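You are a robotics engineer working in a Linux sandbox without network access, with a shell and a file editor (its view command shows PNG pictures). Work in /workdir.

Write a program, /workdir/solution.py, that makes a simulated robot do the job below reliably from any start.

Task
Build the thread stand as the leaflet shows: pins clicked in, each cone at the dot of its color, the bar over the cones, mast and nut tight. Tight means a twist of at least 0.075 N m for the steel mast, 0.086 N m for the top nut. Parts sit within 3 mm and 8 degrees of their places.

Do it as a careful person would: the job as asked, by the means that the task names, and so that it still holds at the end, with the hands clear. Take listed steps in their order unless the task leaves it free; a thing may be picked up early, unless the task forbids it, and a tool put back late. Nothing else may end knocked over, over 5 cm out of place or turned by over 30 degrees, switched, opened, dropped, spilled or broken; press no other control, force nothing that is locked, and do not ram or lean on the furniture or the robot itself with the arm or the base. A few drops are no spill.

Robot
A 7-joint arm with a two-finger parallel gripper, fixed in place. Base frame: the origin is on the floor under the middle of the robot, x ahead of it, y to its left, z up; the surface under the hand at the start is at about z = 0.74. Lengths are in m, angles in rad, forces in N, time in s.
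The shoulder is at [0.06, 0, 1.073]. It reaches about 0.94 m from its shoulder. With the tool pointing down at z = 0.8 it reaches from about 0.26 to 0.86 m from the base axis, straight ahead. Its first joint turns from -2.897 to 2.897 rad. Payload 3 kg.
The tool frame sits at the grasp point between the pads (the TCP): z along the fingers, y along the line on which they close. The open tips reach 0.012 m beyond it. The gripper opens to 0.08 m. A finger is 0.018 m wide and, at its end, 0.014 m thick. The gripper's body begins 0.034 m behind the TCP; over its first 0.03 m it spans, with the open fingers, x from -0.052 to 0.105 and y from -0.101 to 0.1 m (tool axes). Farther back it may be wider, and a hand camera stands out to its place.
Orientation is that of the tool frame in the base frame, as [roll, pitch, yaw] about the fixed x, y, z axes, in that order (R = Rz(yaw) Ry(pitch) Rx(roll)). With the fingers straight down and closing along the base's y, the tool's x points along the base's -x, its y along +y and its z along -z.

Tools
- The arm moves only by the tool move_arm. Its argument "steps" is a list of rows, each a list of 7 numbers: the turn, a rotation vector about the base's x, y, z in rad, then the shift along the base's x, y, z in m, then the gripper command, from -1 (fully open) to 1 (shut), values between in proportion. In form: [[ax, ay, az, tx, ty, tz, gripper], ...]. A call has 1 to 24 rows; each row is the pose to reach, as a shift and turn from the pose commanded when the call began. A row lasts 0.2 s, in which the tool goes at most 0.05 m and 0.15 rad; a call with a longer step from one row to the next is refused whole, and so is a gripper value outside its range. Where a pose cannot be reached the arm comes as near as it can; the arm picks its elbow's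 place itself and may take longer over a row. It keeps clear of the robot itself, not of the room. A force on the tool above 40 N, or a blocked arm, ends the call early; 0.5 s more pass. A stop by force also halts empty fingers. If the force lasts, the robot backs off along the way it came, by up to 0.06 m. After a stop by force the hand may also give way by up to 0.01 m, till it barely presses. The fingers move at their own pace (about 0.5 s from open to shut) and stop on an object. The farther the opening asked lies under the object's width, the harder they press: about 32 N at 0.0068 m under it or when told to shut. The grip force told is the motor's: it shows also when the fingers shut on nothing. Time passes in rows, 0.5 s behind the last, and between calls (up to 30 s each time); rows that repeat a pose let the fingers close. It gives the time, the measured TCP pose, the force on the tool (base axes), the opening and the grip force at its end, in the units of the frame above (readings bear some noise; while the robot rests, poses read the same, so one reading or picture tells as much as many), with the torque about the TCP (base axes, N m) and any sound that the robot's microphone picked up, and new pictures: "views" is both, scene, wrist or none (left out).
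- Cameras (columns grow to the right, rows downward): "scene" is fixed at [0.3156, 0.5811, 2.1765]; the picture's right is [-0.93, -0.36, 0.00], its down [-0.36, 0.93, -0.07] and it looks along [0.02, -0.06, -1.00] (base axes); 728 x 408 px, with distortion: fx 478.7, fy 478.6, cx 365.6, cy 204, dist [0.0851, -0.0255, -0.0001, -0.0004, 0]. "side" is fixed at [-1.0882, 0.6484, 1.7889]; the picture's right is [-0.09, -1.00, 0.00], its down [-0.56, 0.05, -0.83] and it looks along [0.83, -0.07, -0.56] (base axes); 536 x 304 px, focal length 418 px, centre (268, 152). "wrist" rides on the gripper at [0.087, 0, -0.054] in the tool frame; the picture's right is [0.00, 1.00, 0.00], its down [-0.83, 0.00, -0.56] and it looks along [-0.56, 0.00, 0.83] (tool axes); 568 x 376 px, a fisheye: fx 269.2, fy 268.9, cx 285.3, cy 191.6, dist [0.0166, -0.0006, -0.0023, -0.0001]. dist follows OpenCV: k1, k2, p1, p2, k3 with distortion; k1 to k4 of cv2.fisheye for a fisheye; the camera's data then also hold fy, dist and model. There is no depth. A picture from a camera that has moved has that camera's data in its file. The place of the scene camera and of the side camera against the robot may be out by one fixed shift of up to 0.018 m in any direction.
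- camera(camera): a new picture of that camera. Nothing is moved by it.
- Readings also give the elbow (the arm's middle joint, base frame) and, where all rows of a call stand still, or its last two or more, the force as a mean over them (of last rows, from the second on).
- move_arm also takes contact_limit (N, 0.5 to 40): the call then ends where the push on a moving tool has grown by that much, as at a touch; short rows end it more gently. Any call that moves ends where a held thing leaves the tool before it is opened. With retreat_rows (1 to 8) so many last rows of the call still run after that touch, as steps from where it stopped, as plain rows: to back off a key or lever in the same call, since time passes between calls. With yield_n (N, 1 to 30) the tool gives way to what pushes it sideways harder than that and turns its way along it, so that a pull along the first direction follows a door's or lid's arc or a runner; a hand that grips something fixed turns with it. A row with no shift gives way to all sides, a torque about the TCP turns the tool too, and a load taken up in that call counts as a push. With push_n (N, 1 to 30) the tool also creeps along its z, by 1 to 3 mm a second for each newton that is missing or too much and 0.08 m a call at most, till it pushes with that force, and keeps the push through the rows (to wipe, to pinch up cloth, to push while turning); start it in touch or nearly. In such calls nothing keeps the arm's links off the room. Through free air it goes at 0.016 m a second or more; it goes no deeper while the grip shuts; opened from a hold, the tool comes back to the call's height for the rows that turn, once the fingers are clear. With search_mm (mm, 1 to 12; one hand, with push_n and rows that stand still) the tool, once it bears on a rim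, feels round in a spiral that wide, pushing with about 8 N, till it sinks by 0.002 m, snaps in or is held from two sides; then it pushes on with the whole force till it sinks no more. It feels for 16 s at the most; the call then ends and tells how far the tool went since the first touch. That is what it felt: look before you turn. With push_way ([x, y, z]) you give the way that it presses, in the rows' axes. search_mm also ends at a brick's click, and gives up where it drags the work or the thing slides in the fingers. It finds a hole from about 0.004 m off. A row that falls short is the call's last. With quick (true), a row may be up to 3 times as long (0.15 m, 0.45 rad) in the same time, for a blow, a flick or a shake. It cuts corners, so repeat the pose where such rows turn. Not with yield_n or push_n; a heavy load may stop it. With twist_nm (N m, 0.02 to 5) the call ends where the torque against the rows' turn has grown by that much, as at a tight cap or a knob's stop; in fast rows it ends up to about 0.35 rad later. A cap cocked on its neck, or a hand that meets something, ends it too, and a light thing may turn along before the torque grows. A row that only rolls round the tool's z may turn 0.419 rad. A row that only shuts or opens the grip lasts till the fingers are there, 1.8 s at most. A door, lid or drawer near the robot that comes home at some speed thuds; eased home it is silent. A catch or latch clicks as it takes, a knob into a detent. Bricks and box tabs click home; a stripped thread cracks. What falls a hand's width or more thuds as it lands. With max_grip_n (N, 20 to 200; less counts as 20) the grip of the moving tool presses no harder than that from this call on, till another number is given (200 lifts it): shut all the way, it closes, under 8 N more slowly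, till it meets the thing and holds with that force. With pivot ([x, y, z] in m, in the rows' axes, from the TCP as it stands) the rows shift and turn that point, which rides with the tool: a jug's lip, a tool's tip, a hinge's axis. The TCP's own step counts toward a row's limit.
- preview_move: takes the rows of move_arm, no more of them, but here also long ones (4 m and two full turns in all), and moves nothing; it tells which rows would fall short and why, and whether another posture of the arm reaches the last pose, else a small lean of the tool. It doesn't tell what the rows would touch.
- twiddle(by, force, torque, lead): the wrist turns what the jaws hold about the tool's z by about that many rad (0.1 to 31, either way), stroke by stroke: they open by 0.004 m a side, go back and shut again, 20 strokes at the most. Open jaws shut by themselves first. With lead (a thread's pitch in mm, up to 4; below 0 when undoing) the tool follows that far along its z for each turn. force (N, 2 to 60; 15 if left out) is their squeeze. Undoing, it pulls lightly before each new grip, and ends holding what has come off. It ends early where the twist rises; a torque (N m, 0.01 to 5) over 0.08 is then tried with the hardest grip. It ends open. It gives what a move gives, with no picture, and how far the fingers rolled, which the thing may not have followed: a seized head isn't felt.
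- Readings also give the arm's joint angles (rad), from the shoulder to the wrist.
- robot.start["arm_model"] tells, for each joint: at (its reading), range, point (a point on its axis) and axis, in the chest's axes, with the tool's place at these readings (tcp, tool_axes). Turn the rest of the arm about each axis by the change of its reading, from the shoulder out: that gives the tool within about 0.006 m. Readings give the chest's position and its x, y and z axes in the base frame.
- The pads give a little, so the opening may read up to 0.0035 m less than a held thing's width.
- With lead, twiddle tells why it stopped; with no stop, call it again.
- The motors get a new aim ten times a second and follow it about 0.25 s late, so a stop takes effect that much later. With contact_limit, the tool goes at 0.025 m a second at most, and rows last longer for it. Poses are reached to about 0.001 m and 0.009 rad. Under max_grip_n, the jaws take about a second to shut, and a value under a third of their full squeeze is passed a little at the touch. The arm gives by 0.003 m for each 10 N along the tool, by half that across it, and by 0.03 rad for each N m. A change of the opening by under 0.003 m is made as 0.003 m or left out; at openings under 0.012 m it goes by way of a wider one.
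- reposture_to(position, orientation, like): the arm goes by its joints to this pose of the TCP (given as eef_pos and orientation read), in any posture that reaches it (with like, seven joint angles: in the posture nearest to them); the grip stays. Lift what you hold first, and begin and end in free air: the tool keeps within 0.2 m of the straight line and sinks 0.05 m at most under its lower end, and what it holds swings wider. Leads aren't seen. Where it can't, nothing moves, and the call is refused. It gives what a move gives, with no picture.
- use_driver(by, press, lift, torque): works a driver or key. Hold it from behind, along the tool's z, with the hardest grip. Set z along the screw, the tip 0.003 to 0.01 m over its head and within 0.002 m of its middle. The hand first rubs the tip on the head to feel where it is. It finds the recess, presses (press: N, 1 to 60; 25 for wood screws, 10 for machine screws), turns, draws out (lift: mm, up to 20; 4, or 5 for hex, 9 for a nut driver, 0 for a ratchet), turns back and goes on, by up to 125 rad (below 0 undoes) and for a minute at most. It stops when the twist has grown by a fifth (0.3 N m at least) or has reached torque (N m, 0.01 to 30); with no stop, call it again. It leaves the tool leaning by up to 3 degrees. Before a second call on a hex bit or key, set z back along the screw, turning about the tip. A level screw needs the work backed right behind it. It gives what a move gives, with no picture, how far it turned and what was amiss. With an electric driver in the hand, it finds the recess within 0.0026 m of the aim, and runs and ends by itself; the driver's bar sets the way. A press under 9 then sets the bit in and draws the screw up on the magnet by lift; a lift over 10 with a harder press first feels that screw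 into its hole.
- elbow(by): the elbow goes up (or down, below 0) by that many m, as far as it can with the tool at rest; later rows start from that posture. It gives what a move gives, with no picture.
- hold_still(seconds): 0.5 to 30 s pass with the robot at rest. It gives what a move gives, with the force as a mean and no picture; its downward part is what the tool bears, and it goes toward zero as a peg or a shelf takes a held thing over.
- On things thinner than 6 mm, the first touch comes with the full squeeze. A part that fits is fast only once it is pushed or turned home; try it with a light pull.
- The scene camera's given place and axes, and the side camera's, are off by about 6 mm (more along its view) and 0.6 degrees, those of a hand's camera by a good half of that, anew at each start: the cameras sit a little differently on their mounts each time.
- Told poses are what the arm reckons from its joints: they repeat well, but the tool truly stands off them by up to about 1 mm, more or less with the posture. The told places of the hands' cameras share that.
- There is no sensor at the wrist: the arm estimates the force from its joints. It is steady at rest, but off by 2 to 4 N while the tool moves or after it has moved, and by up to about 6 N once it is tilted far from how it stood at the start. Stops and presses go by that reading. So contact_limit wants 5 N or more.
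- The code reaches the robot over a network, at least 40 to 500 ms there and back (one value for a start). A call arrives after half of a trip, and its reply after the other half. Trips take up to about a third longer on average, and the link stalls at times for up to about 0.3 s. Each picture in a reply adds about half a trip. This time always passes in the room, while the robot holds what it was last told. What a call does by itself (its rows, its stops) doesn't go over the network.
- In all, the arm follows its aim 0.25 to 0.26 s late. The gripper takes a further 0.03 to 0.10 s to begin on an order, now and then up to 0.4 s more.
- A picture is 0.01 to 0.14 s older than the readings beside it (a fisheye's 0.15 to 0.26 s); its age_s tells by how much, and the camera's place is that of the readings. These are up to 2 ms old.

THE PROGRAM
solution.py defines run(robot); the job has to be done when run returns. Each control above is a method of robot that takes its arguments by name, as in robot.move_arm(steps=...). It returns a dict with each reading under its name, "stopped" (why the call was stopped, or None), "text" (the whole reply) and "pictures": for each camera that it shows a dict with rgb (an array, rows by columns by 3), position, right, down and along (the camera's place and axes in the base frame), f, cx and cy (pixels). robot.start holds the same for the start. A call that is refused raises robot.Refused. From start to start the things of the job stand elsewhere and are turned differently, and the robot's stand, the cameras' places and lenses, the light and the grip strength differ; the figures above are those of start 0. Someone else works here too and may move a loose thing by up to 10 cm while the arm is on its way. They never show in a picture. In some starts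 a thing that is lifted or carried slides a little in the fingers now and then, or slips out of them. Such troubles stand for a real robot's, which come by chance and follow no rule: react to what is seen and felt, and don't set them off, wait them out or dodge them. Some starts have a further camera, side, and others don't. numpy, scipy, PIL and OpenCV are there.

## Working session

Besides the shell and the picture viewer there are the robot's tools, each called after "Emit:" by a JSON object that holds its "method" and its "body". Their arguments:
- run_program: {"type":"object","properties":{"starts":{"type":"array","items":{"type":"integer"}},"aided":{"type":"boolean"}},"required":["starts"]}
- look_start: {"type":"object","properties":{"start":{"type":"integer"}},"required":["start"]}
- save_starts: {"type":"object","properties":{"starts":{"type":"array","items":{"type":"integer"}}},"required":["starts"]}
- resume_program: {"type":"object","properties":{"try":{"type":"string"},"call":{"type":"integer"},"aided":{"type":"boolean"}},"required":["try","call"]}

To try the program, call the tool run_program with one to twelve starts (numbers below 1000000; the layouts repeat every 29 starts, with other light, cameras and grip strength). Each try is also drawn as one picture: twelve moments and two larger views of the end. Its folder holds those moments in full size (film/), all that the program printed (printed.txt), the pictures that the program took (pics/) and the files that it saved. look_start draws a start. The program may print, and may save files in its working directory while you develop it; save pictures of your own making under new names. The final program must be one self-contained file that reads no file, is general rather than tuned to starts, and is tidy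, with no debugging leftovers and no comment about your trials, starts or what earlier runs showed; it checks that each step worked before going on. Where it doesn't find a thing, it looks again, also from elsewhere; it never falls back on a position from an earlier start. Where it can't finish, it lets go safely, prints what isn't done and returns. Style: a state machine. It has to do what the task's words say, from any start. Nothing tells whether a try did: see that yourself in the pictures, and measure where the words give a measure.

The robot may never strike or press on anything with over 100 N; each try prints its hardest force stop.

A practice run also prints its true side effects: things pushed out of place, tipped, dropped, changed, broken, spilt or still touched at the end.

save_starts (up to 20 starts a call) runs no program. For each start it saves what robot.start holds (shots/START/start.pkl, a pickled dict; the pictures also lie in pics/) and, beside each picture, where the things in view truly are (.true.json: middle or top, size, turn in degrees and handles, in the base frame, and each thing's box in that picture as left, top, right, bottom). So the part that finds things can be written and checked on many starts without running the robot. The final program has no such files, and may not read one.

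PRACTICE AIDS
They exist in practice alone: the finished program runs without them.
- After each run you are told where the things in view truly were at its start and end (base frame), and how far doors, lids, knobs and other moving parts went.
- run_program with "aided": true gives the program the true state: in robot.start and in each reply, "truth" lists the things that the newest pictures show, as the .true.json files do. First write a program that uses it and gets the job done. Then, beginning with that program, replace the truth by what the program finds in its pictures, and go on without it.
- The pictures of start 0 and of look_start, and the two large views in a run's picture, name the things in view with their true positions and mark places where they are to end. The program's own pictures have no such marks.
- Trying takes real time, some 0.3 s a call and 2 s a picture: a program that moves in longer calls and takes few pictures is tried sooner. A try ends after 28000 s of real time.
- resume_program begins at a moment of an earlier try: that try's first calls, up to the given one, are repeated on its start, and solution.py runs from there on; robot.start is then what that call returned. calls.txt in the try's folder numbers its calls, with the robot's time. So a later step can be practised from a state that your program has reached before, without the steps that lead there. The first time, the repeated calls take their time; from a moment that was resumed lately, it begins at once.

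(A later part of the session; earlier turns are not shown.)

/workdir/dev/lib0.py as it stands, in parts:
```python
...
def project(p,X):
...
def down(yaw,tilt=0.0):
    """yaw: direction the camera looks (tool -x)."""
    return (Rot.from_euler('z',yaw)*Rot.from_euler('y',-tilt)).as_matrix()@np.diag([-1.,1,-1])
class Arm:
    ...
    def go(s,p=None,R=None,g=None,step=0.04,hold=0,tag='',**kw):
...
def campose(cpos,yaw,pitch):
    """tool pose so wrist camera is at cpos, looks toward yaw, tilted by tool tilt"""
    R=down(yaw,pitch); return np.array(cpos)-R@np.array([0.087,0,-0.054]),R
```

```bash
cd /workdir && cat dev/lib0.py > solution.py && cat >> solution.py <<'E'
def run(robot):
    a=Arm(robot)
    print(robot.start['text'])
    yaw=np.radians(50.7); f=np.array([np.cos(yaw),np.sin(yaw),0]); l=np.array([-f[1],f[0],0])
    c=np.array([0.437,0.677,0.873]); n=-f*0.866+np.array([0,0,0.5]); up=f*0.5+np.array([0,0,0.866])
    a.go([0.27,0.4,1.02],down(yaw))
    for u,v in [(0.13,0.07),(0,0.07),(-0.13,0.07),(-0.13,-0.02),(0,-0.02),(0.11,0.0)]:
        p,R=campose(c+l*u+up*v+n*0.16,yaw,np.radians(20))
        a.go(p,R,hold=2,views='wrist')
    a.go(a.p+[-0.05,-0.05,0.1])
    # rack
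    for tgt,y,h in [([0.176,0.655,0.80],np.radians(60),0.17),([0.13,0.738,0.87],np.radians(60),0.15)]:
        R=down(y,np.radians(15)); al=R@np.array([-0.56,0,0.83])
        p,R=campose(np.array(tgt)-al*(h+0.03),y,np.radians(15))
        a.go([p[0],p[1],max(p[2],1.02)],R); a.go(p,R,hold=2,views='wrist'); a.go([p[0],p[1],1.02])
    for tgt,y in [([0.347,0.417,0.768],45),([0.204,0.412,0.756],60),([0.325,0.157,0.75],30),([0.197,0.297,0.745],50),([0.114,0.495,0.744],70)]:
        R=down(np.radians(y)); a.go([tgt[0],tgt[1],0.95],R); a.go([tgt[0],tgt[1],0.815],R,hold=2,views='wrist'); a.go([tgt[0],tgt[1],0.95],R)
    a.go(g=1,hold=3,views='wrist')
    a.go(g=0,hold=3,views='wrist')
    print(robot.preview_move(steps=[[0,0,0,0.6,0.6,-0.2,0]]))
E
```

```text
(no output)
```

Emit:
{"method": "run_program", "body": {"starts": [0]}}

```text
start 0: the program ran to its end; ended at 53 s after 32 calls; force stops 0; side effects: none; picture: runs/004_start0/film.png
truly, at the start (base frame, m): thread stand base middle [0.347, 0.417, 0.754], turned -45.0 degrees; felt pad middle [-0.074, 0.639, 0.744], turned -48.0 degrees; cone holder middle [0.05, 0.542, 0.756], turned 140.0 degrees; yellow thread cone middle [0.559, 0.147, 0.796], turned 98.0 degrees; felt pad middle [0.181, 0.844, 0.744], turned 111.0 degrees; cone holder middle [0.204, 0.412, 0.756], turned 162.0 degrees; green thread cone middle [0.536, 0.288, 0.796], turned 7.0 degrees; felt pad middle [0.383, 0.526, 0.744], turned -90.0 degrees; cone holder middle [0.526, 0.39, 0.756], turned 87.0 degrees; red thread cone middle [0.434, 0.167, 0.796], turned -24.0 degrees; felt pad middle [0.114, 0.495, 0.744], turned 24.0 degrees; cone holder middle [0.384, 0.24, 0.756], turned 45.0 degrees; blue thread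 cone middle [0.707, 0.393, 0.796], turned 124.0 degrees; thread guide bar middle [0.197, 0.297, 0.745], turned 128.0 degrees; spool pin middle [0.218, 0.592, 0.788], turned -60.0 degrees; spool pin middle [0.197, 0.628, 0.788], turned -60.0 degrees
truly, at the end (base frame, m): thread stand base middle [0.347, 0.417, 0.754], turned -45.0 degrees; felt pad middle [-0.074, 0.639, 0.744], turned -48.0 degrees; cone holder middle [0.05, 0.542, 0.756], turned 140.0 degrees; yellow thread cone middle [0.559, 0.147, 0.796], turned 98.0 degrees; felt pad middle [0.181, 0.844, 0.744], turned 111.0 degrees; cone holder middle [0.204, 0.412, 0.756], turned 162.0 degrees; green thread cone middle [0.536, 0.288, 0.796], turned 7.0 degrees; felt pad middle [0.383, 0.526, 0.744], turned -90.0 degrees; cone holder middle [0.526, 0.39, 0.756], turned 87.0 degrees; red thread cone middle [0.434, 0.167, 0.796], turned -24.0 degrees; felt pad middle [0.114, 0.495, 0.744], turned 24.0 degrees; cone holder middle [0.384, 0.24, 0.756], turned 45.0 degrees; blue thread cone middle [0.707, 0.393, 0.796], turned 124.0 degrees; thread guide bar middle [0.197, 0.297, 0.745], turned 128.0 degrees; spool pin middle [0.218, 0.592, 0.788], turned -60.0 degrees; spool pin middle [0.197, 0.628, 0.788], turned -60.0 degrees
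op None
     ['mean force: [-0.6, 0.16, 1.34]', "joints allow a turn about the tool's z of: [2.094, -3.665]"]
 t 39.9 cmd [0.325 0.157 0.95 ] pos [0.3249, 0.1565, 0.9494] [-3.14, 0.003, -2.618] F [0.0, -0.8, -0.8] M [0.06, -0.05, 0.0] w 0.08 0.0 stop None
     ["joints allow a turn about the tool's z of: [2.443, -4.538]"]
 t 41.5 cmd [0.197 0.297 0.95 ] pos [0.197, 0.2967, 0.9498] [-3.138, -0.002, -2.267] F [0.0, -1.5, -1.1] M [0.09, -0.09, 0.02] w 0.08 0.0 stop None
     ["joints allow a turn about the tool's z of: [2.269, -4.712]"]
 t 43.3 cmd [0.197 0.297 0.815] pos [0.1968, 0.2971, 0.8152] [-3.141, -0.002, -2.267] F [-1.4, 0.1, 1.7] M [-0.06, -0.16, 0.16] w 0.08 0.1 stop None
     ['mean force: [-1.19, 0.32, 1.28]', "joints allow a turn about the tool's z of: [1.745, -3.84]"]
 t 44.7 cmd [0.197 0.297 0.95 ] pos [0.197, 0.2968, 0.9498] [-3.14, 0.0, -2.267] F [-0.1, -0.9, -0.1] M [0.08, -0.06, 0.02] w 0.08 0.1 stop None
     ["joints allow a turn about the tool's z of: [2.269, -4.712]"]
 t 46.6 cmd [0.114 0.495 0.95 ] pos [0.1135, 0.4952, 0.9496] [-3.142, -0.002, -1.921] F [-1.3, -0.5, -0.4] M [0.11, -0.25, 0.22] w 0.08 0.0 stop None
     ["joints allow a turn about the tool's z of: [1.745, -3.84]"]
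 t 48.4 cmd [0.114 0.495 0.815] pos [0.1142, 0.4951, 0.8151] [3.14, 0.0, -1.923] F [-1.7, 0.1, -0.5] M [-0.06, -0.09, 0.13] w 0.08 0.1 stop None
     ['mean force: [-1.76, 0.49, -0.56]', "joints allow a turn about the tool's z of: [2.269, -4.538]"]
 t 49.8 cmd [0.114 0.495 0.95 ] pos [0.114, 0.4944, 0.9504] [3.141, 0.0, -1.922] F [-0.4, -1.4, -1.2] M [0.12, -0.02, -0.05] w 0.08 0.0 stop None
     ["joints allow a turn about the tool's z of: [1.745, -3.84]"]
 t 51.5 cmd [0.114 0.495 0.95 ] pos [0.1139, 0.4956, 0.9502] [3.141, 0.0, -1.922] F [-0.8, -1.2, -1.2] M [0.14, -0.08, 0.0] w 0.0 24.7 stop None
     ['mean force: [-0.56, -1.06, -1.28]', "joints allow a turn about the tool's z of: [1.745, -3.84]"]
 t 53.1 cmd [0.114 0.495 0.95 ] pos [0.1139, 0.4956, 0.9501] [3.141, 0.0, -1.922] F [-0.7, -1.1, -1.3] M [0.12, -0.09, 0.01] w 0.04 0.0 stop None
     ['mean force: [-0.77, -1.16, -1.27]', "joints allow a turn about the tool's z of: [1.745, -3.84]"]
{'stopped': None, 'text': 'would fall short: row 1 (row 1: the arm is stretched; short by 0.506 m and 0.0 rad; no clear posture reaches the last pose from here)', 'would fall short': 'row 1 (row 1: the arm is stretched; short by 0.506 m and 0.0 rad; no clear posture reaches the last pose from here)', 'pictures': {}}
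```

```bash
cd /workdir && ls runs/004_start0 runs/004_start0/pics; head -30 runs/004_start0/printed.txt; cat > dev/mont.py <<'E'
import sys,cv2,numpy as np
def mont(files,out,cols=2,scale=1.5,crop=None,labels=None):
    ims=[]
    for i,f in enumerate(files):
        im=cv2.imread(f) if isinstance(f,str) else f
        if crop: im=im[crop[1]:crop[3],crop[0]:crop[2]]
        im=cv2.resize(im,None,fx=scale,fy=scale,interpolation=cv2.INTER_CUBIC)
        t=labels[i] if labels else (f.split('/')[-1] if isinstance(f,str) else str(i))
        cv2.putText(im,t,(4,16),0,0.5,(0,255,255),1)
        ims.append(im)
    H=max(i.shape[0] for i in ims); W=max(i.shape[1] for i in ims)
    ims=[cv2.copyMakeBorder(i,0,H-i.shape[0],0,W-i.shape[1],0) for i in ims]
    while len(ims)%cols: ims.append(np.zeros_like(ims[0]))
    cv2.imwrite(out,np.vstack([np.hstack(ims[i:i+cols]) for i in range(0,len(ims),cols)]))
if __name__=='__main__':
    out,cols,scale=sys.argv[1],int(sys.argv[2]),float(sys.argv[3])
    fs=sys.argv[4:]; crop=None
    if ',' in fs[0]: crop=[int(x) for x in fs[0].split(',')]; fs=fs[1:]
    mont(fs,out,cols,scale,crop)
E
python3 dev/mont.py v/a.png 2 1.7 $(ls runs/004_start0/pics/*wrist.png | sed -n 2,7p)
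```

```text
runs/004_start0:
calls.txt
film
film.png
log.pkl
pics
printed.txt
solution.py

runs/004_start0/pics:
000_scene.json
000_scene.png
000_side.json
000_side.png
000_wrist.json
000_wrist.png
002_wrist.json
002_wrist.png
003_wrist.json
003_wrist.png
005_wrist.json
005_wrist.png
006_wrist.json
006_wrist.png
007_wrist.json
007_wrist.png
009_wrist.json
009_wrist.png
012_wrist.json
012_wrist.png
016_wrist.json
016_wrist.png
020_wrist.json
020_wrist.png
023_wrist.json
023_wrist.png
027_wrist.json
027_wrist.png
031_wrist.json
031_wrist.png
035_wrist.json
035_wrist.png
038_wrist.json
038_wrist.png
039_wrist.json
039_wrist.png
time_s: 0.0
eef_pos: [0.2737, 0.3793, 0.988]
orientation: [-3.14, 0.0, -3.14]
ft_force: [0.0, 0.0, 0.0]
moment: [0.0, 0.0, 0.0]
gripper_width: 0.08
grasp_force: 0.1
joint angles: [1.044, -0.218, 0.014, 2.548, 0.003, 0.813, 1.054]
elbow: [0.0651, 0.011, 1.3988]
chest position: [-0.0001, 0.0001, 1.0729]
chest axes: [[1.0, -0.0002, 0.0], [0.0002, 1.0, 0.0], [0.0, 0.0, 1.0]]
 t 2.0 cmd [0.27 0.4  1.02] pos [0.2694, 0.4003, 1.0201] [-3.142, -0.002, -2.253] F [-1.2, -0.7, -0.7] M [0.03, -0.15, 0.13] w 0.08 0.1 stop None
     ["joints allow a turn about the tool's z of: [1.92, -4.014]"]
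 t 4.9 cmd [0.3343 0.7568 0.9926] pos [0.3337, 0.7564, 0.9923] [3.14, 0.348, -2.257] F [-1.6, -0.1, -0.5] M [-0.07, -0.21, 0.14] w 0.08 0.1 stop None
     ['mean force: [-1.74, -0.02, -0.31]', "joints allow a turn about the tool's z of: [1.92, -4.363]"]
 t 6.7 cmd [0.4349 0.6744 0.9926] pos [0.4349, 0.6746, 0.9925] [3.14, 0.349, -2.257] F [-2.1, -1.0, -1.5] M [-0.01, -0.27, 0.17] w 0.08 0.1 stop None
     ['mean force: [-1.9, -1.28, -1.51]', "joints allow a turn about the tool's z of: [2.269, -4.189]"]
 t 8.5 cmd [0.5355 0.5921 0.9926] pos [0.5355, 0.5922, 0.9932] [3.14, 0.347, -2.256] F [-2.0, -0.5, 0.5] M [-0.02, -0.31, 0.13] w 0.08 0.1 stop None
     ['mean force: [-1.98, -0.78, 0.6]', "joints allow a turn about the tool's z of: [2.443, -4.014]"]
 t 10.1 cmd [0.507  0.5573 0.9147] pos [0.5072, 0.5573, 0.9145] [3.14, 0.349, -2.256] F [-1.6, -1.0, 1.7] M [-0.02, -0.07, 0.15] w 0.08 0.1 stop None
     ['mean force: [-1.62, -1.08, 1.37]', "joints allow a turn about the tool's z of: [2.618, -4.189]"]
 t 11.9 cmd [0.4064 0.6396 0.9147] pos [0.4063, 0.6396, 0.9143] [3.14, 0.347, -2.257] F [-1.5, 0.1, 0.2] M [-0.09, -0.09, -0.03] w 0.08 0.1 stop None
     ['mean force: [-1.87, -0.03, -0.17]', "joints allow a turn about the tool's z of: [2.443, -4.363]"]
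 t 13.5 cmd [0.3276 0.717  0.932 ] pos [0.3275, 0.7172, 0.932] [3.14, 0.347, -2.257] F [-2.6, 0.5, -1.8] M [-0.06, -0.31, 0.06] w 0.08 0.0 stop None
     ['mean force: [-2.56, 0.62, -1.99]', "joints allow a turn about the tool's z of: [2.094, -4.538]"]
 t 15.1 cmd [0.2776 0.667  1.032 ] pos [0.2768, 0.667, 1.0318] [3.14, 0.349, -2.257] F [-1.7, -0.9, -0.9] M [0.09, -0.22, 0.08] w 0.08 0.0 stop None
     ["joints allow a turn about the tool's z of: [2.094, -4.363]"]
 t 16.4 cmd [0.1494 0.609  1.02  ] pos [0.1491, 0.6086, 1.0197] [3.14, 0.267, -2.098] F [0.0, -1.2, -0.4] M [0.15, 0.02, 0.18] w 0.08 0.1 stop None
     ["joints allow a turn about the tool's z of: [1.571, -4.189]"]
 t 18.0 cmd [0.1494 0.609  0.9017] pos [0.1491, 0.6085, 0.9016] [3.138, 0.264, -2.098] F [-3.4, -0.5, -0.4] M [-0.01, -0.36, 0.13] w 0.08 0.0 stop None
```

View /workdir/v/a.png

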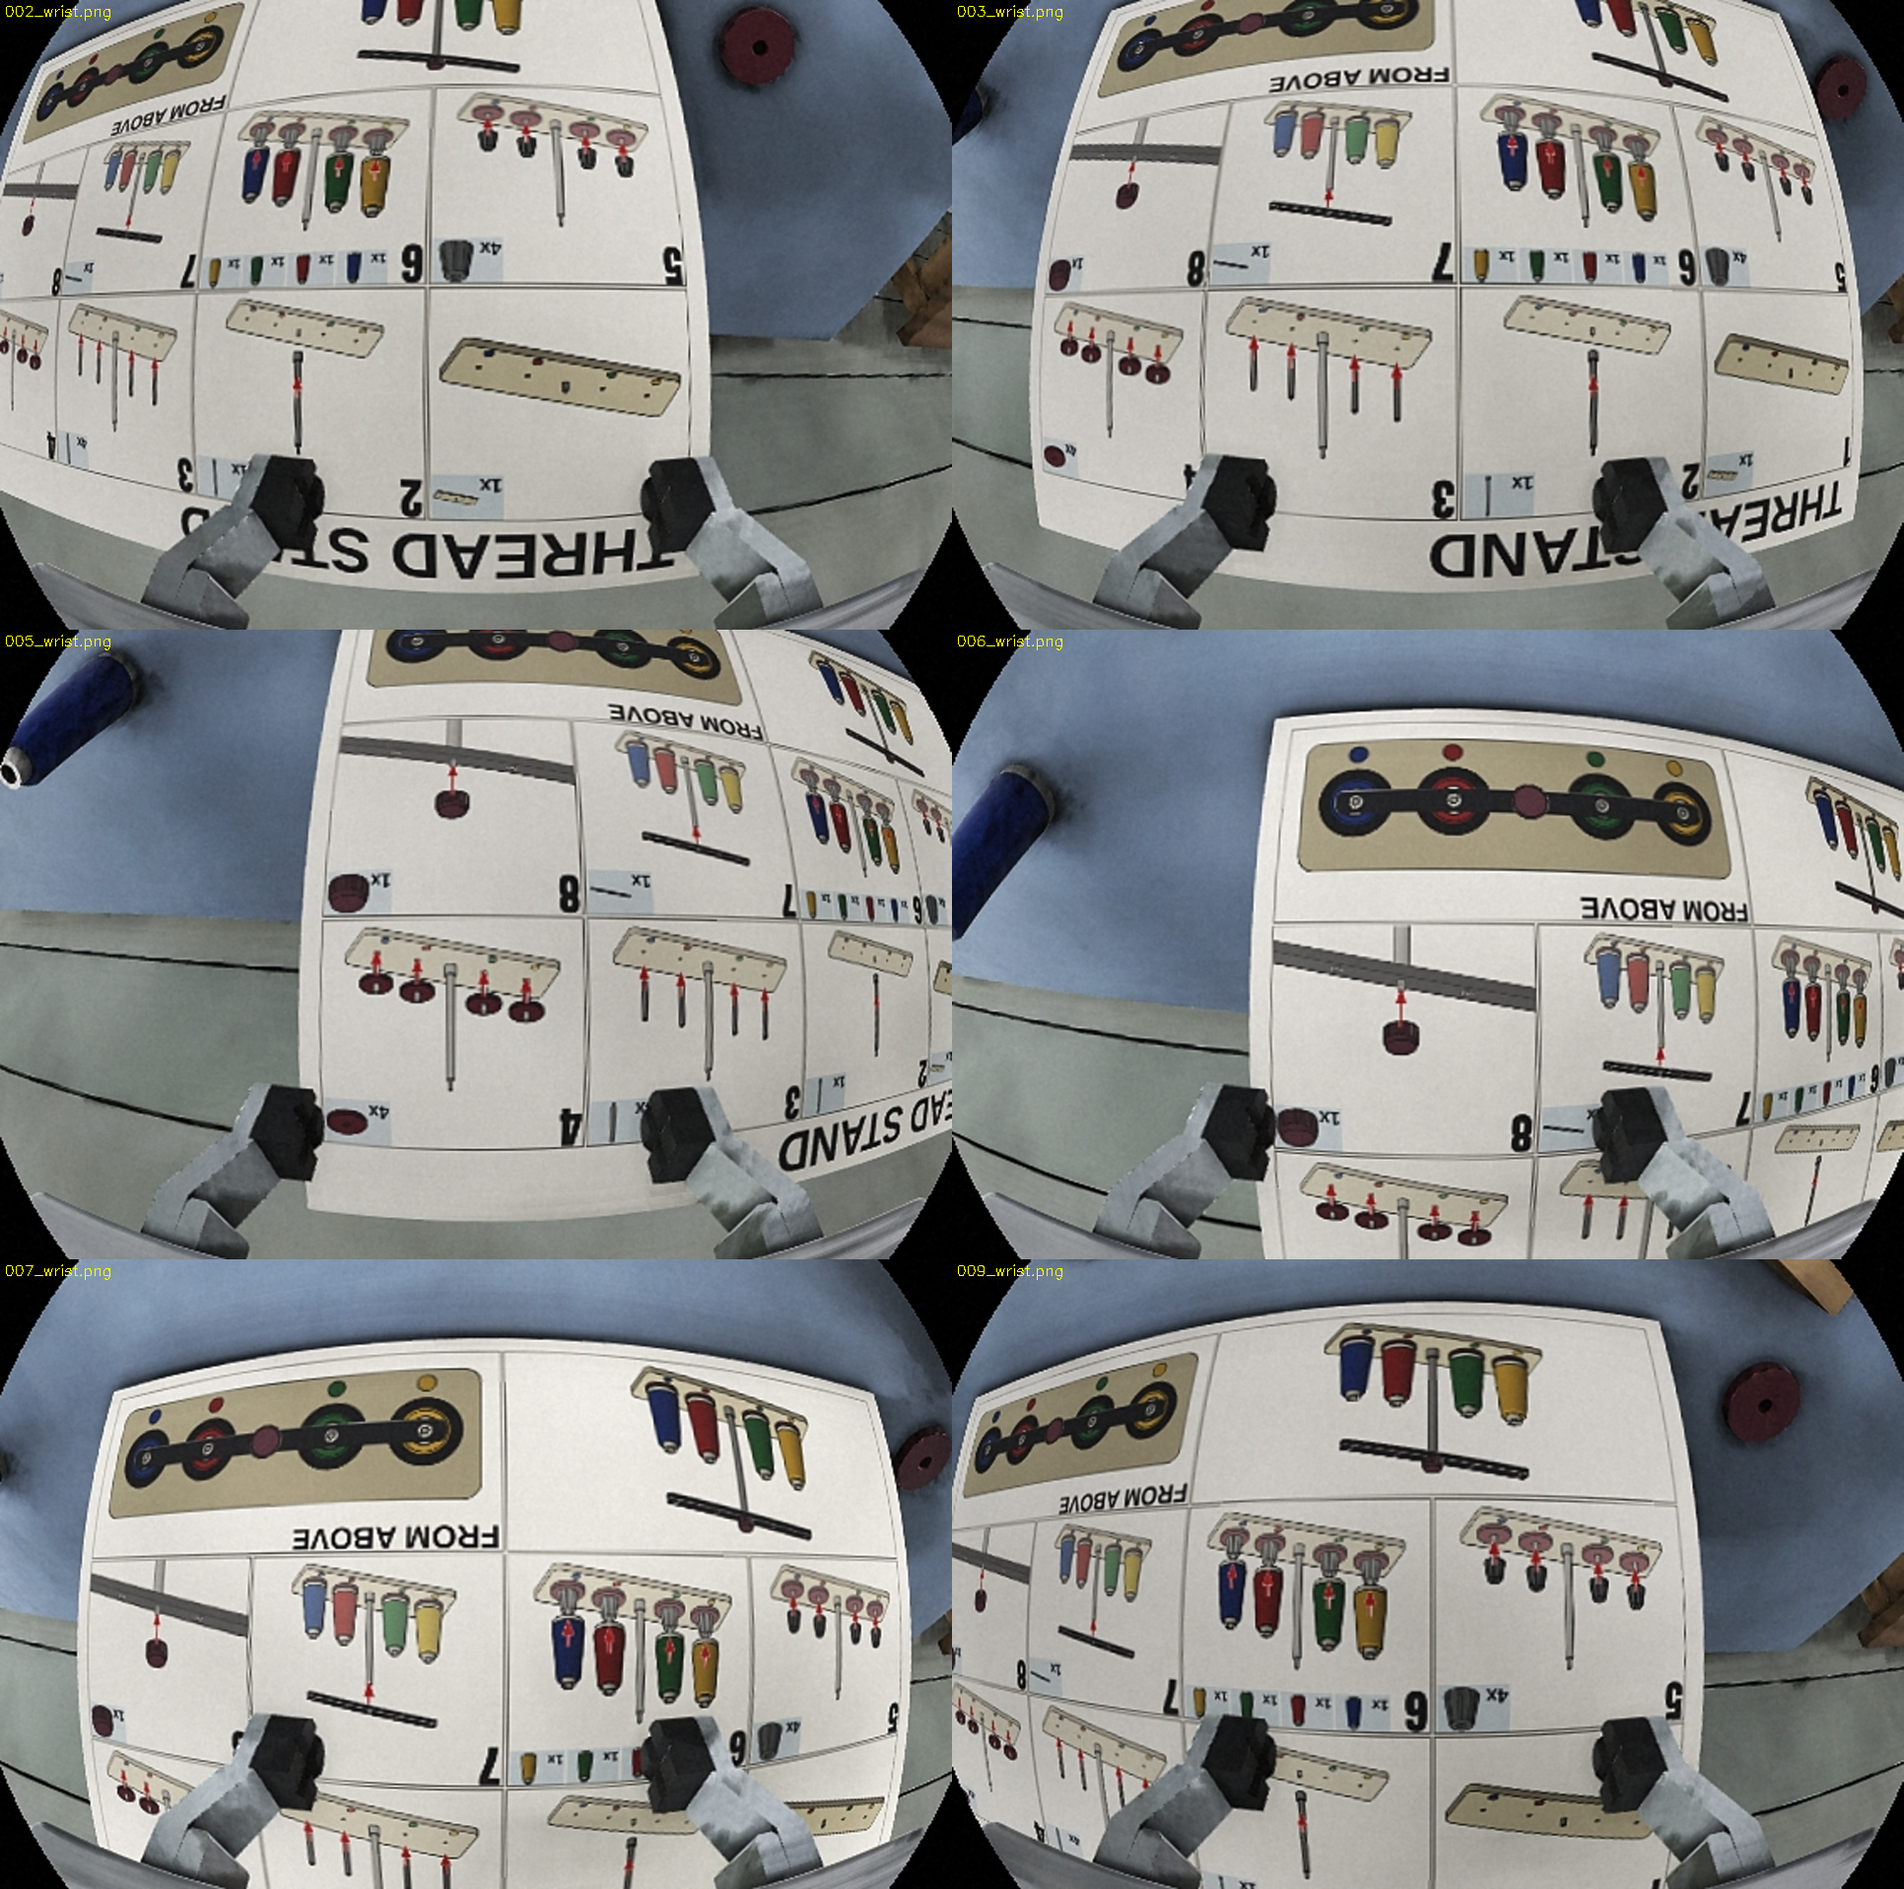

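```bash
cd /workdir && python3 dev/mont.py v/a.png 2 1.6 runs/004_start0/pics/0{12,16,20,23,27,31,35,38}_wrist.png
```

```text
(no output)
```

View /workdir/v/a.png

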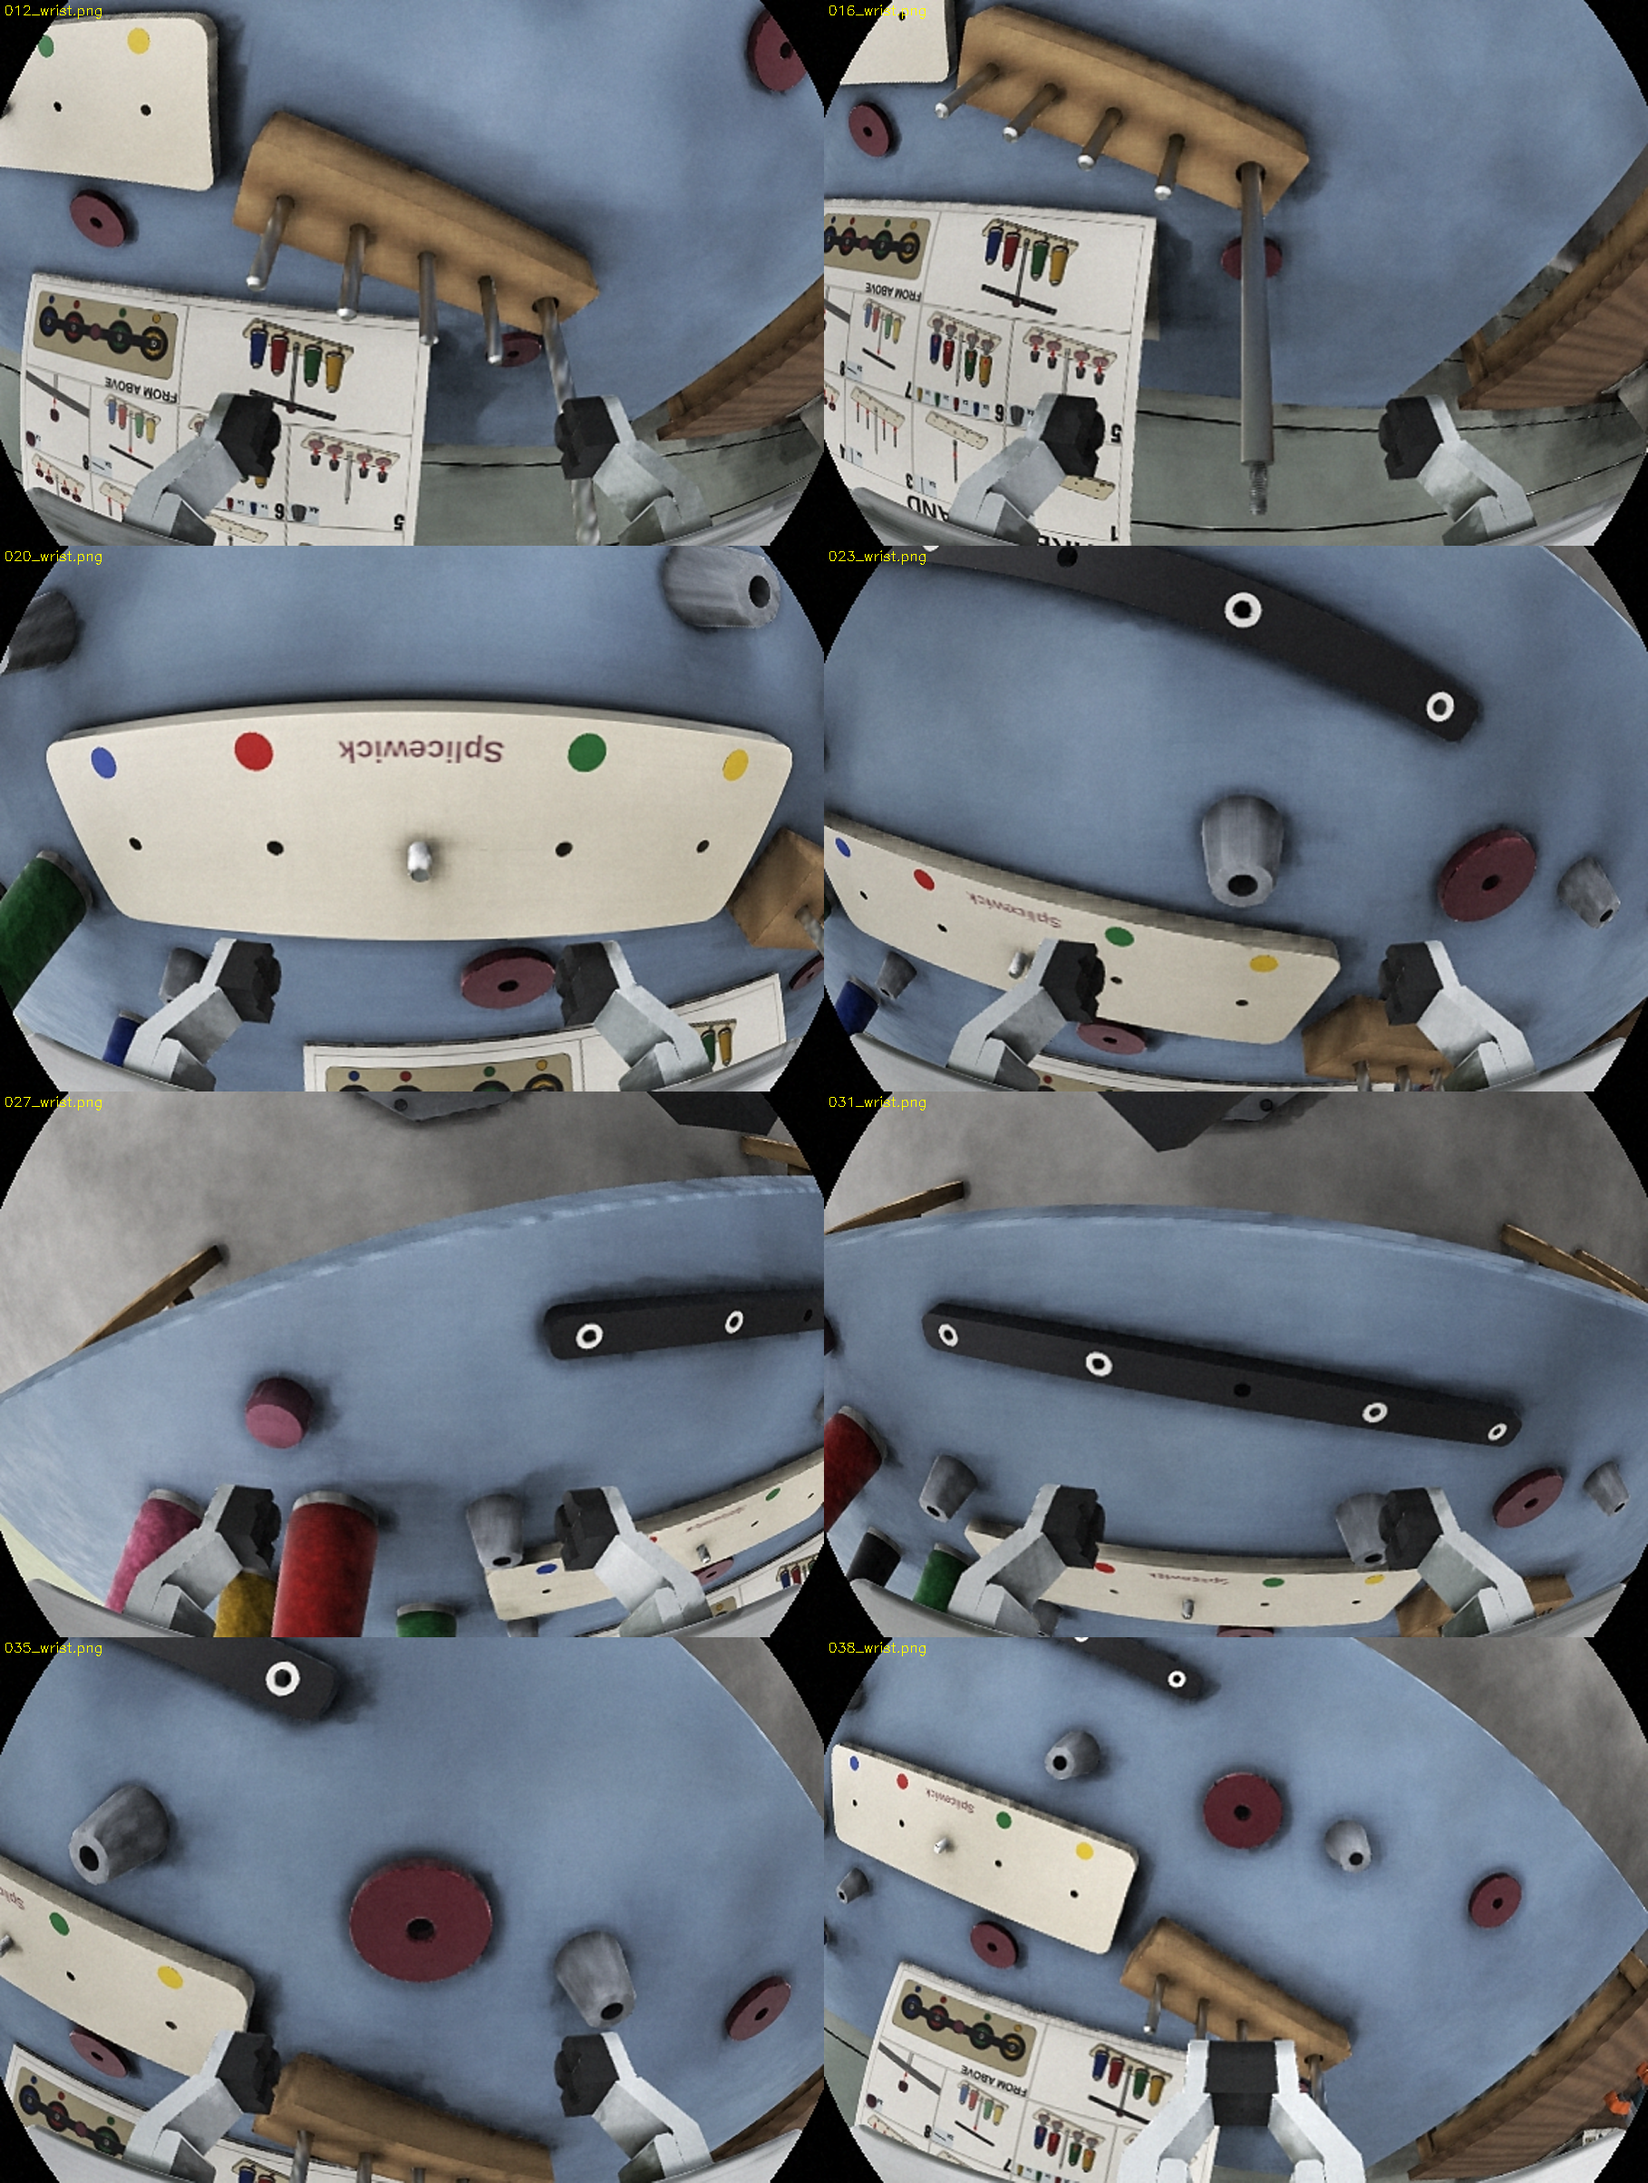

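```bash
cd /workdir && cat dev/lib0.py > solution.py && cat >> solution.py <<'E'
def run(robot):
    a=Arm(robot)
    sc=robot.start['pictures']['scene']
    c=sc['position']+sc['along']*0.55
    print(c)
    yaw=np.arctan2(c[1],c[0]-0.06)
    a.go([0.3,0.4,1.15],down(yaw))
    y2=yaw-np.radians(60)
    f=np.array([np.cos(y2),np.sin(y2),0])
    a.go(c+f*0.12,down(y2,np.radians(88)),hold=2,views='scene')
    for k in (-1,-2,1):
        a.go(R=down(y2,np.radians(88))@Rot.from_euler('z',k*np.pi/2).as_matrix(),g=-1 if k!=-2 else 1,hold=3,views='scene')
E

```

```text
(no output)
```

Emit:
{"method": "run_program", "body": {"starts": [35]}}

```text
start 35: the program ran to its end; ended at 18 s after 5 calls; force stops 0; side effects: none; picture: runs/005_start35/film.png
truly, at the start (base frame, m): thread stand base middle [0.532, 0.375, 0.754], turned -46.0 degrees; felt pad middle [0.172, 0.595, 0.744], turned -99.0 degrees; cone holder middle [0.47, 0.649, 0.756], turned 150.0 degrees; yellow thread cone middle [0.78, 0.089, 0.796], turned -134.0 degrees; felt pad middle [0.259, 0.811, 0.744], turned -50.0 degrees; cone holder middle [0.566, 0.555, 0.756], turned -64.0 degrees; green thread cone middle [0.741, 0.213, 0.796], turned 39.0 degrees; felt pad middle [0.344, 0.5, 0.744], turned -14.0 degrees; cone holder middle [0.725, 0.386, 0.756], turned -54.0 degrees; red thread cone middle [0.632, 0.104, 0.796], turned -30.0 degrees; felt pad middle [0.293, 0.578, 0.744], turned 42.0 degrees; cone holder middle [0.428, 0.307, 0.756], turned -135.0 degrees; blue thread cone middle [0.79, 0.278, 0.796], turned -146.0 degrees; thread guide bar middle [0.306, 0.332, 0.745], turned -55.0 degrees; spool pin middle [0.413, 0.574, 0.788], turned -52.0 degrees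; spool pin middle [0.387, 0.607, 0.788], turned -52.0 degrees
truly, at the end (base frame, m): thread stand base middle [0.532, 0.375, 0.754], turned -46.0 degrees; felt pad middle [0.172, 0.595, 0.744], turned -99.0 degrees; cone holder middle [0.47, 0.649, 0.756], turned 150.0 degrees; yellow thread cone middle [0.78, 0.089, 0.796], turned -134.0 degrees; felt pad middle [0.259, 0.811, 0.744], turned -50.0 degrees; cone holder middle [0.566, 0.555, 0.756], turned -64.0 degrees; green thread cone middle [0.741, 0.213, 0.796], turned 39.0 degrees; felt pad middle [0.344, 0.5, 0.744], turned -14.0 degrees; cone holder middle [0.725, 0.386, 0.756], turned -54.0 degrees; red thread cone middle [0.632, 0.104, 0.796], turned -30.0 degrees; felt pad middle [0.293, 0.578, 0.744], turned 42.0 degrees; cone holder middle [0.428, 0.307, 0.756], turned -135.0 degrees; blue thread cone middle [0.79, 0.278, 0.796], turned -146.0 degrees; thread guide bar middle [0.306, 0.332, 0.745], turned -55.0 degrees; spool pin middle [0.413, 0.574, 0.788], turned -52.0 degrees; spool pin middle [0.387, 0.607, 0.788], turned -52.0 degrees
[0.422695 0.39694  1.30806 ]
 t 1.9 cmd [0.3  0.4  1.15] pos [0.2994, 0.3998, 1.1499] [-3.136, 0.002, -2.309] F [1.3, -0.6, -0.3] M [0.17, 0.25, 0.05] w 0.08 0.1 stop None
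     ["joints allow a turn about the tool's z of: [1.92, -4.014]"]
 t 5.7 cmd [0.5399 0.3711 1.3081] pos [0.5398, 0.3716, 1.3075] [3.06, 1.535, 2.84] F [0.7, -0.7, 0.4] M [-0.07, -0.1, -0.05] w 0.08 0.1 stop None
     ['mean force: [1.09, -0.88, 0.46]', "joints allow a turn about the tool's z of: [0.0, -5.585]"]
 t 9.5 cmd [0.5399 0.3711 1.3081] pos [0.5393, 0.3712, 1.3077] [-1.604, 0.0, -1.789] F [1.9, -0.5, -0.5] M [-0.1, -0.18, -0.14] w 0.08 0.1 stop None
     ['mean force: [1.91, -0.49, -0.36]', "joints allow a turn about the tool's z of: [1.571, -4.014]"]
 t 13.4 cmd [0.5399 0.3711 1.3081] pos [0.5397, 0.371, 1.3081] [-3.098, -1.536, -0.262] F [1.8, -0.3, -0.8] M [-0.06, -0.15, -0.17] w 0.0 31.4 stop None
     ['mean force: [1.87, -0.25, -0.78]', "joints allow a turn about the tool's z of: [3.142, -2.443]"]
 t 17.3 cmd [0.5399 0.3711 1.3081] pos [0.5399, 0.3712, 1.308] [1.608, -0.002, 1.356] F [1.5, 0.1, 0.3] M [0.0, 0.01, -0.25] w 0.08 0.2 stop None
     ['mean force: [1.39, -0.02, 0.42]', "joints allow a turn about the tool's z of: [4.712, -0.873]"]
```

```bash
cd /workdir && cat > dev/handview.py <<'E'
import sys; sys.path.insert(0,'dev')
from lib0 import *; from mont import mont
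L=pickle.load(open('runs/005_start35/log.pkl','rb'))
ims=[]
for k,o in enumerate(L):
    p=o['pictures']['scene']; P=np.array(o['eef_pos']); R=Rot.from_euler('xyz',o['orientation']).as_matrix()
    ax=0 if k in (1,3) else 1
    # rectified view in tool plane (z horizontal, ax vertical), 2.5px/mm
    zs=np.arange(0.03,-0.30,-0.0004); us=np.arange(0.14,-0.14,-0.0004)
    Z,U=np.meshgrid(zs,us)
    X=P+Z[...,None]*R[:,2]+U[...,None]*R[:,ax]
    uv=project(p,X).astype(np.float32)
    im=cv2.remap(p['rgb'][...,::-1].copy(),uv[...,0],uv[...,1],cv2.INTER_CUBIC)
    for z in np.arange(0,-0.3,-0.05):
        c=int((0.03-z)/0.0004); cv2.line(im,(c,0),(c,700),(0,0,255),1); cv2.putText(im,f'{z:.2f}',(c,690),0,0.5,(0,0,255))
    for u in np.arange(-0.1,0.11,0.05):
        c=int((0.14-u)/0.0004); cv2.line(im,(0,c),(825,c),(0,0,255),1); cv2.putText(im,f'{"xy"[ax]}{u:.2f}',(0,c),0,0.5,(0,0,255))
    ims.append(im)
mont(ims,'v/a.png',2,1)
E
python3 dev/handview.py
```

```text
(no output)
```

View /workdir/v/a.png

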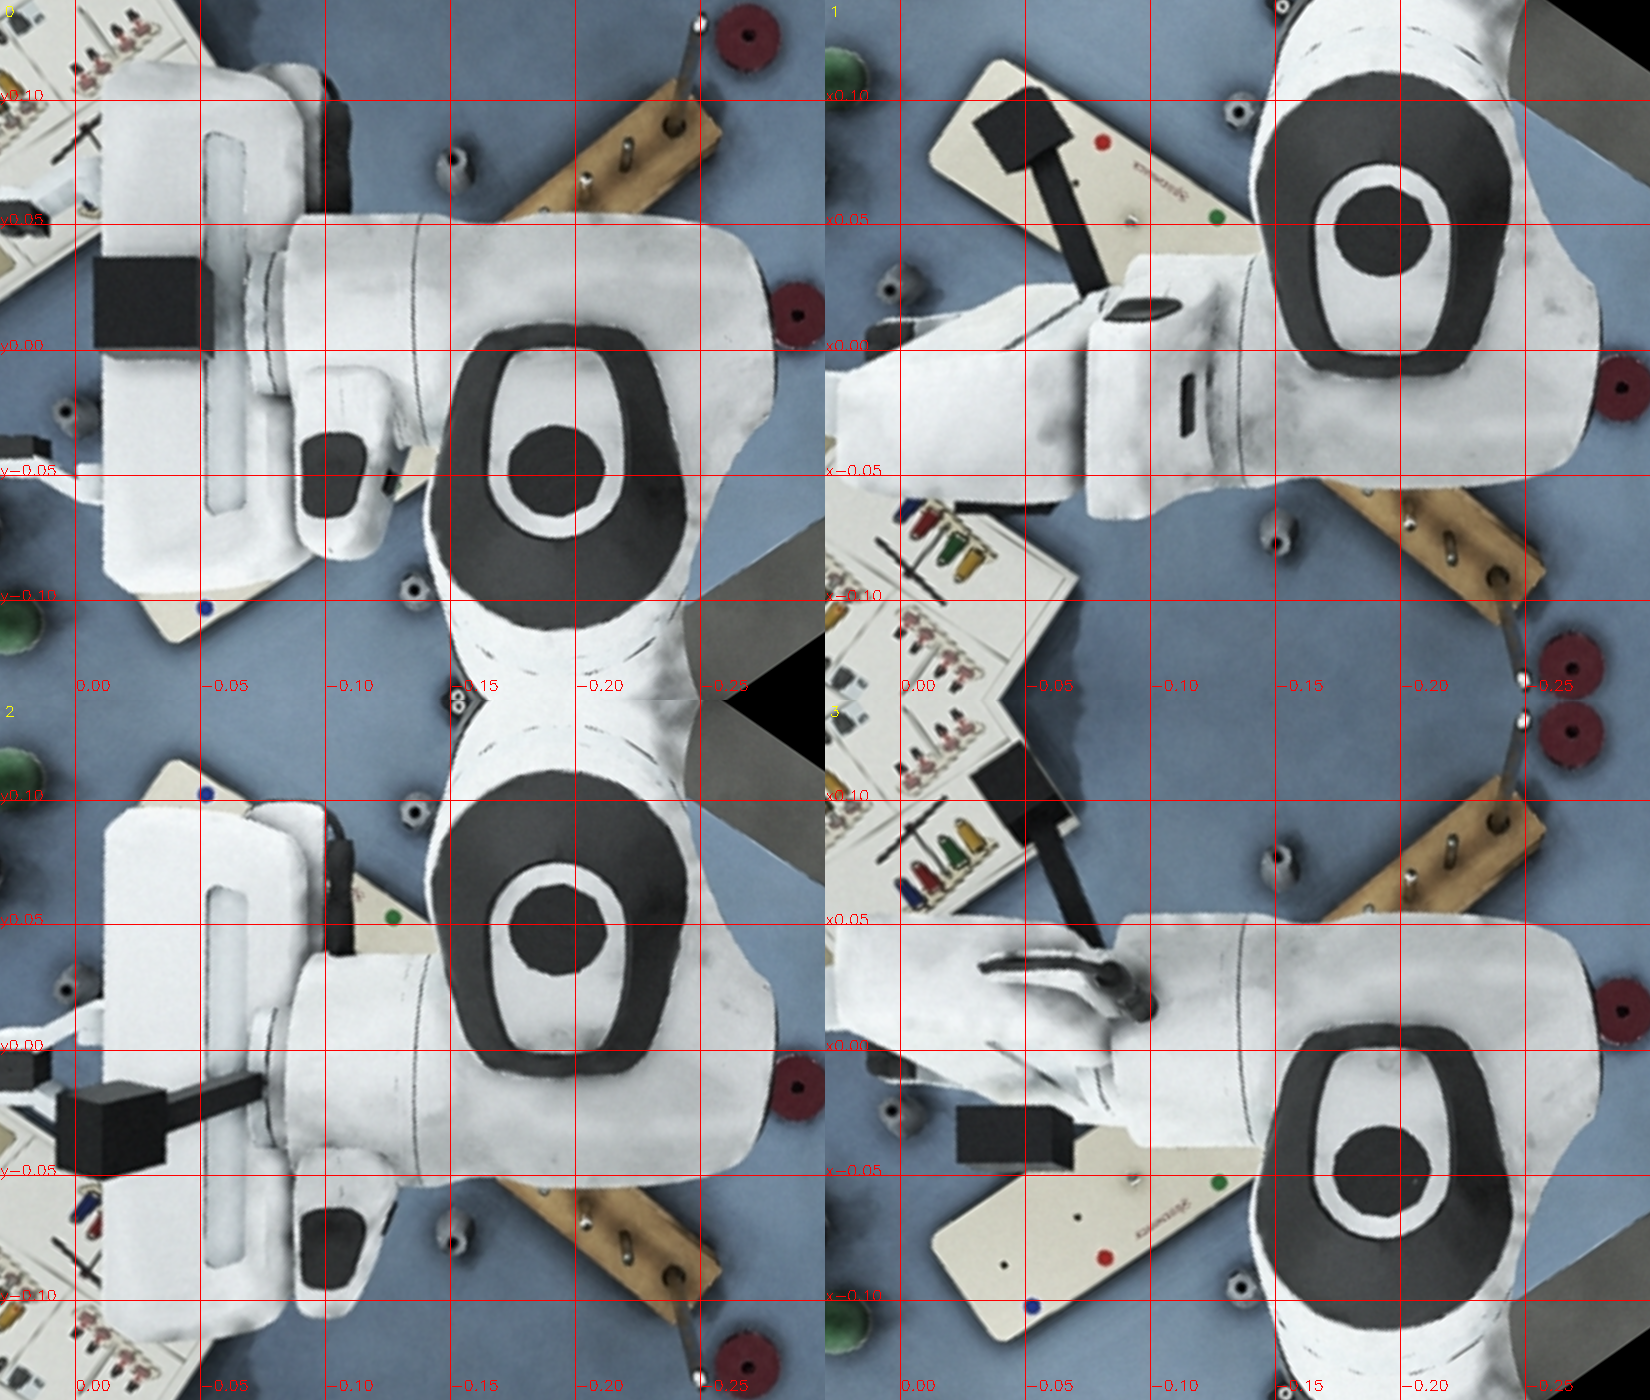

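```bash
cd /workdir && python3 dev/mont.py v/a.png 4 0.8 $(for s in 1 2 3 4 5 6 7 8 9 10 11 12 13 14 15 16 17 18 19 20; do echo shots/$s/pics/000_wrist.png; done)
```

```text
(no output)
```

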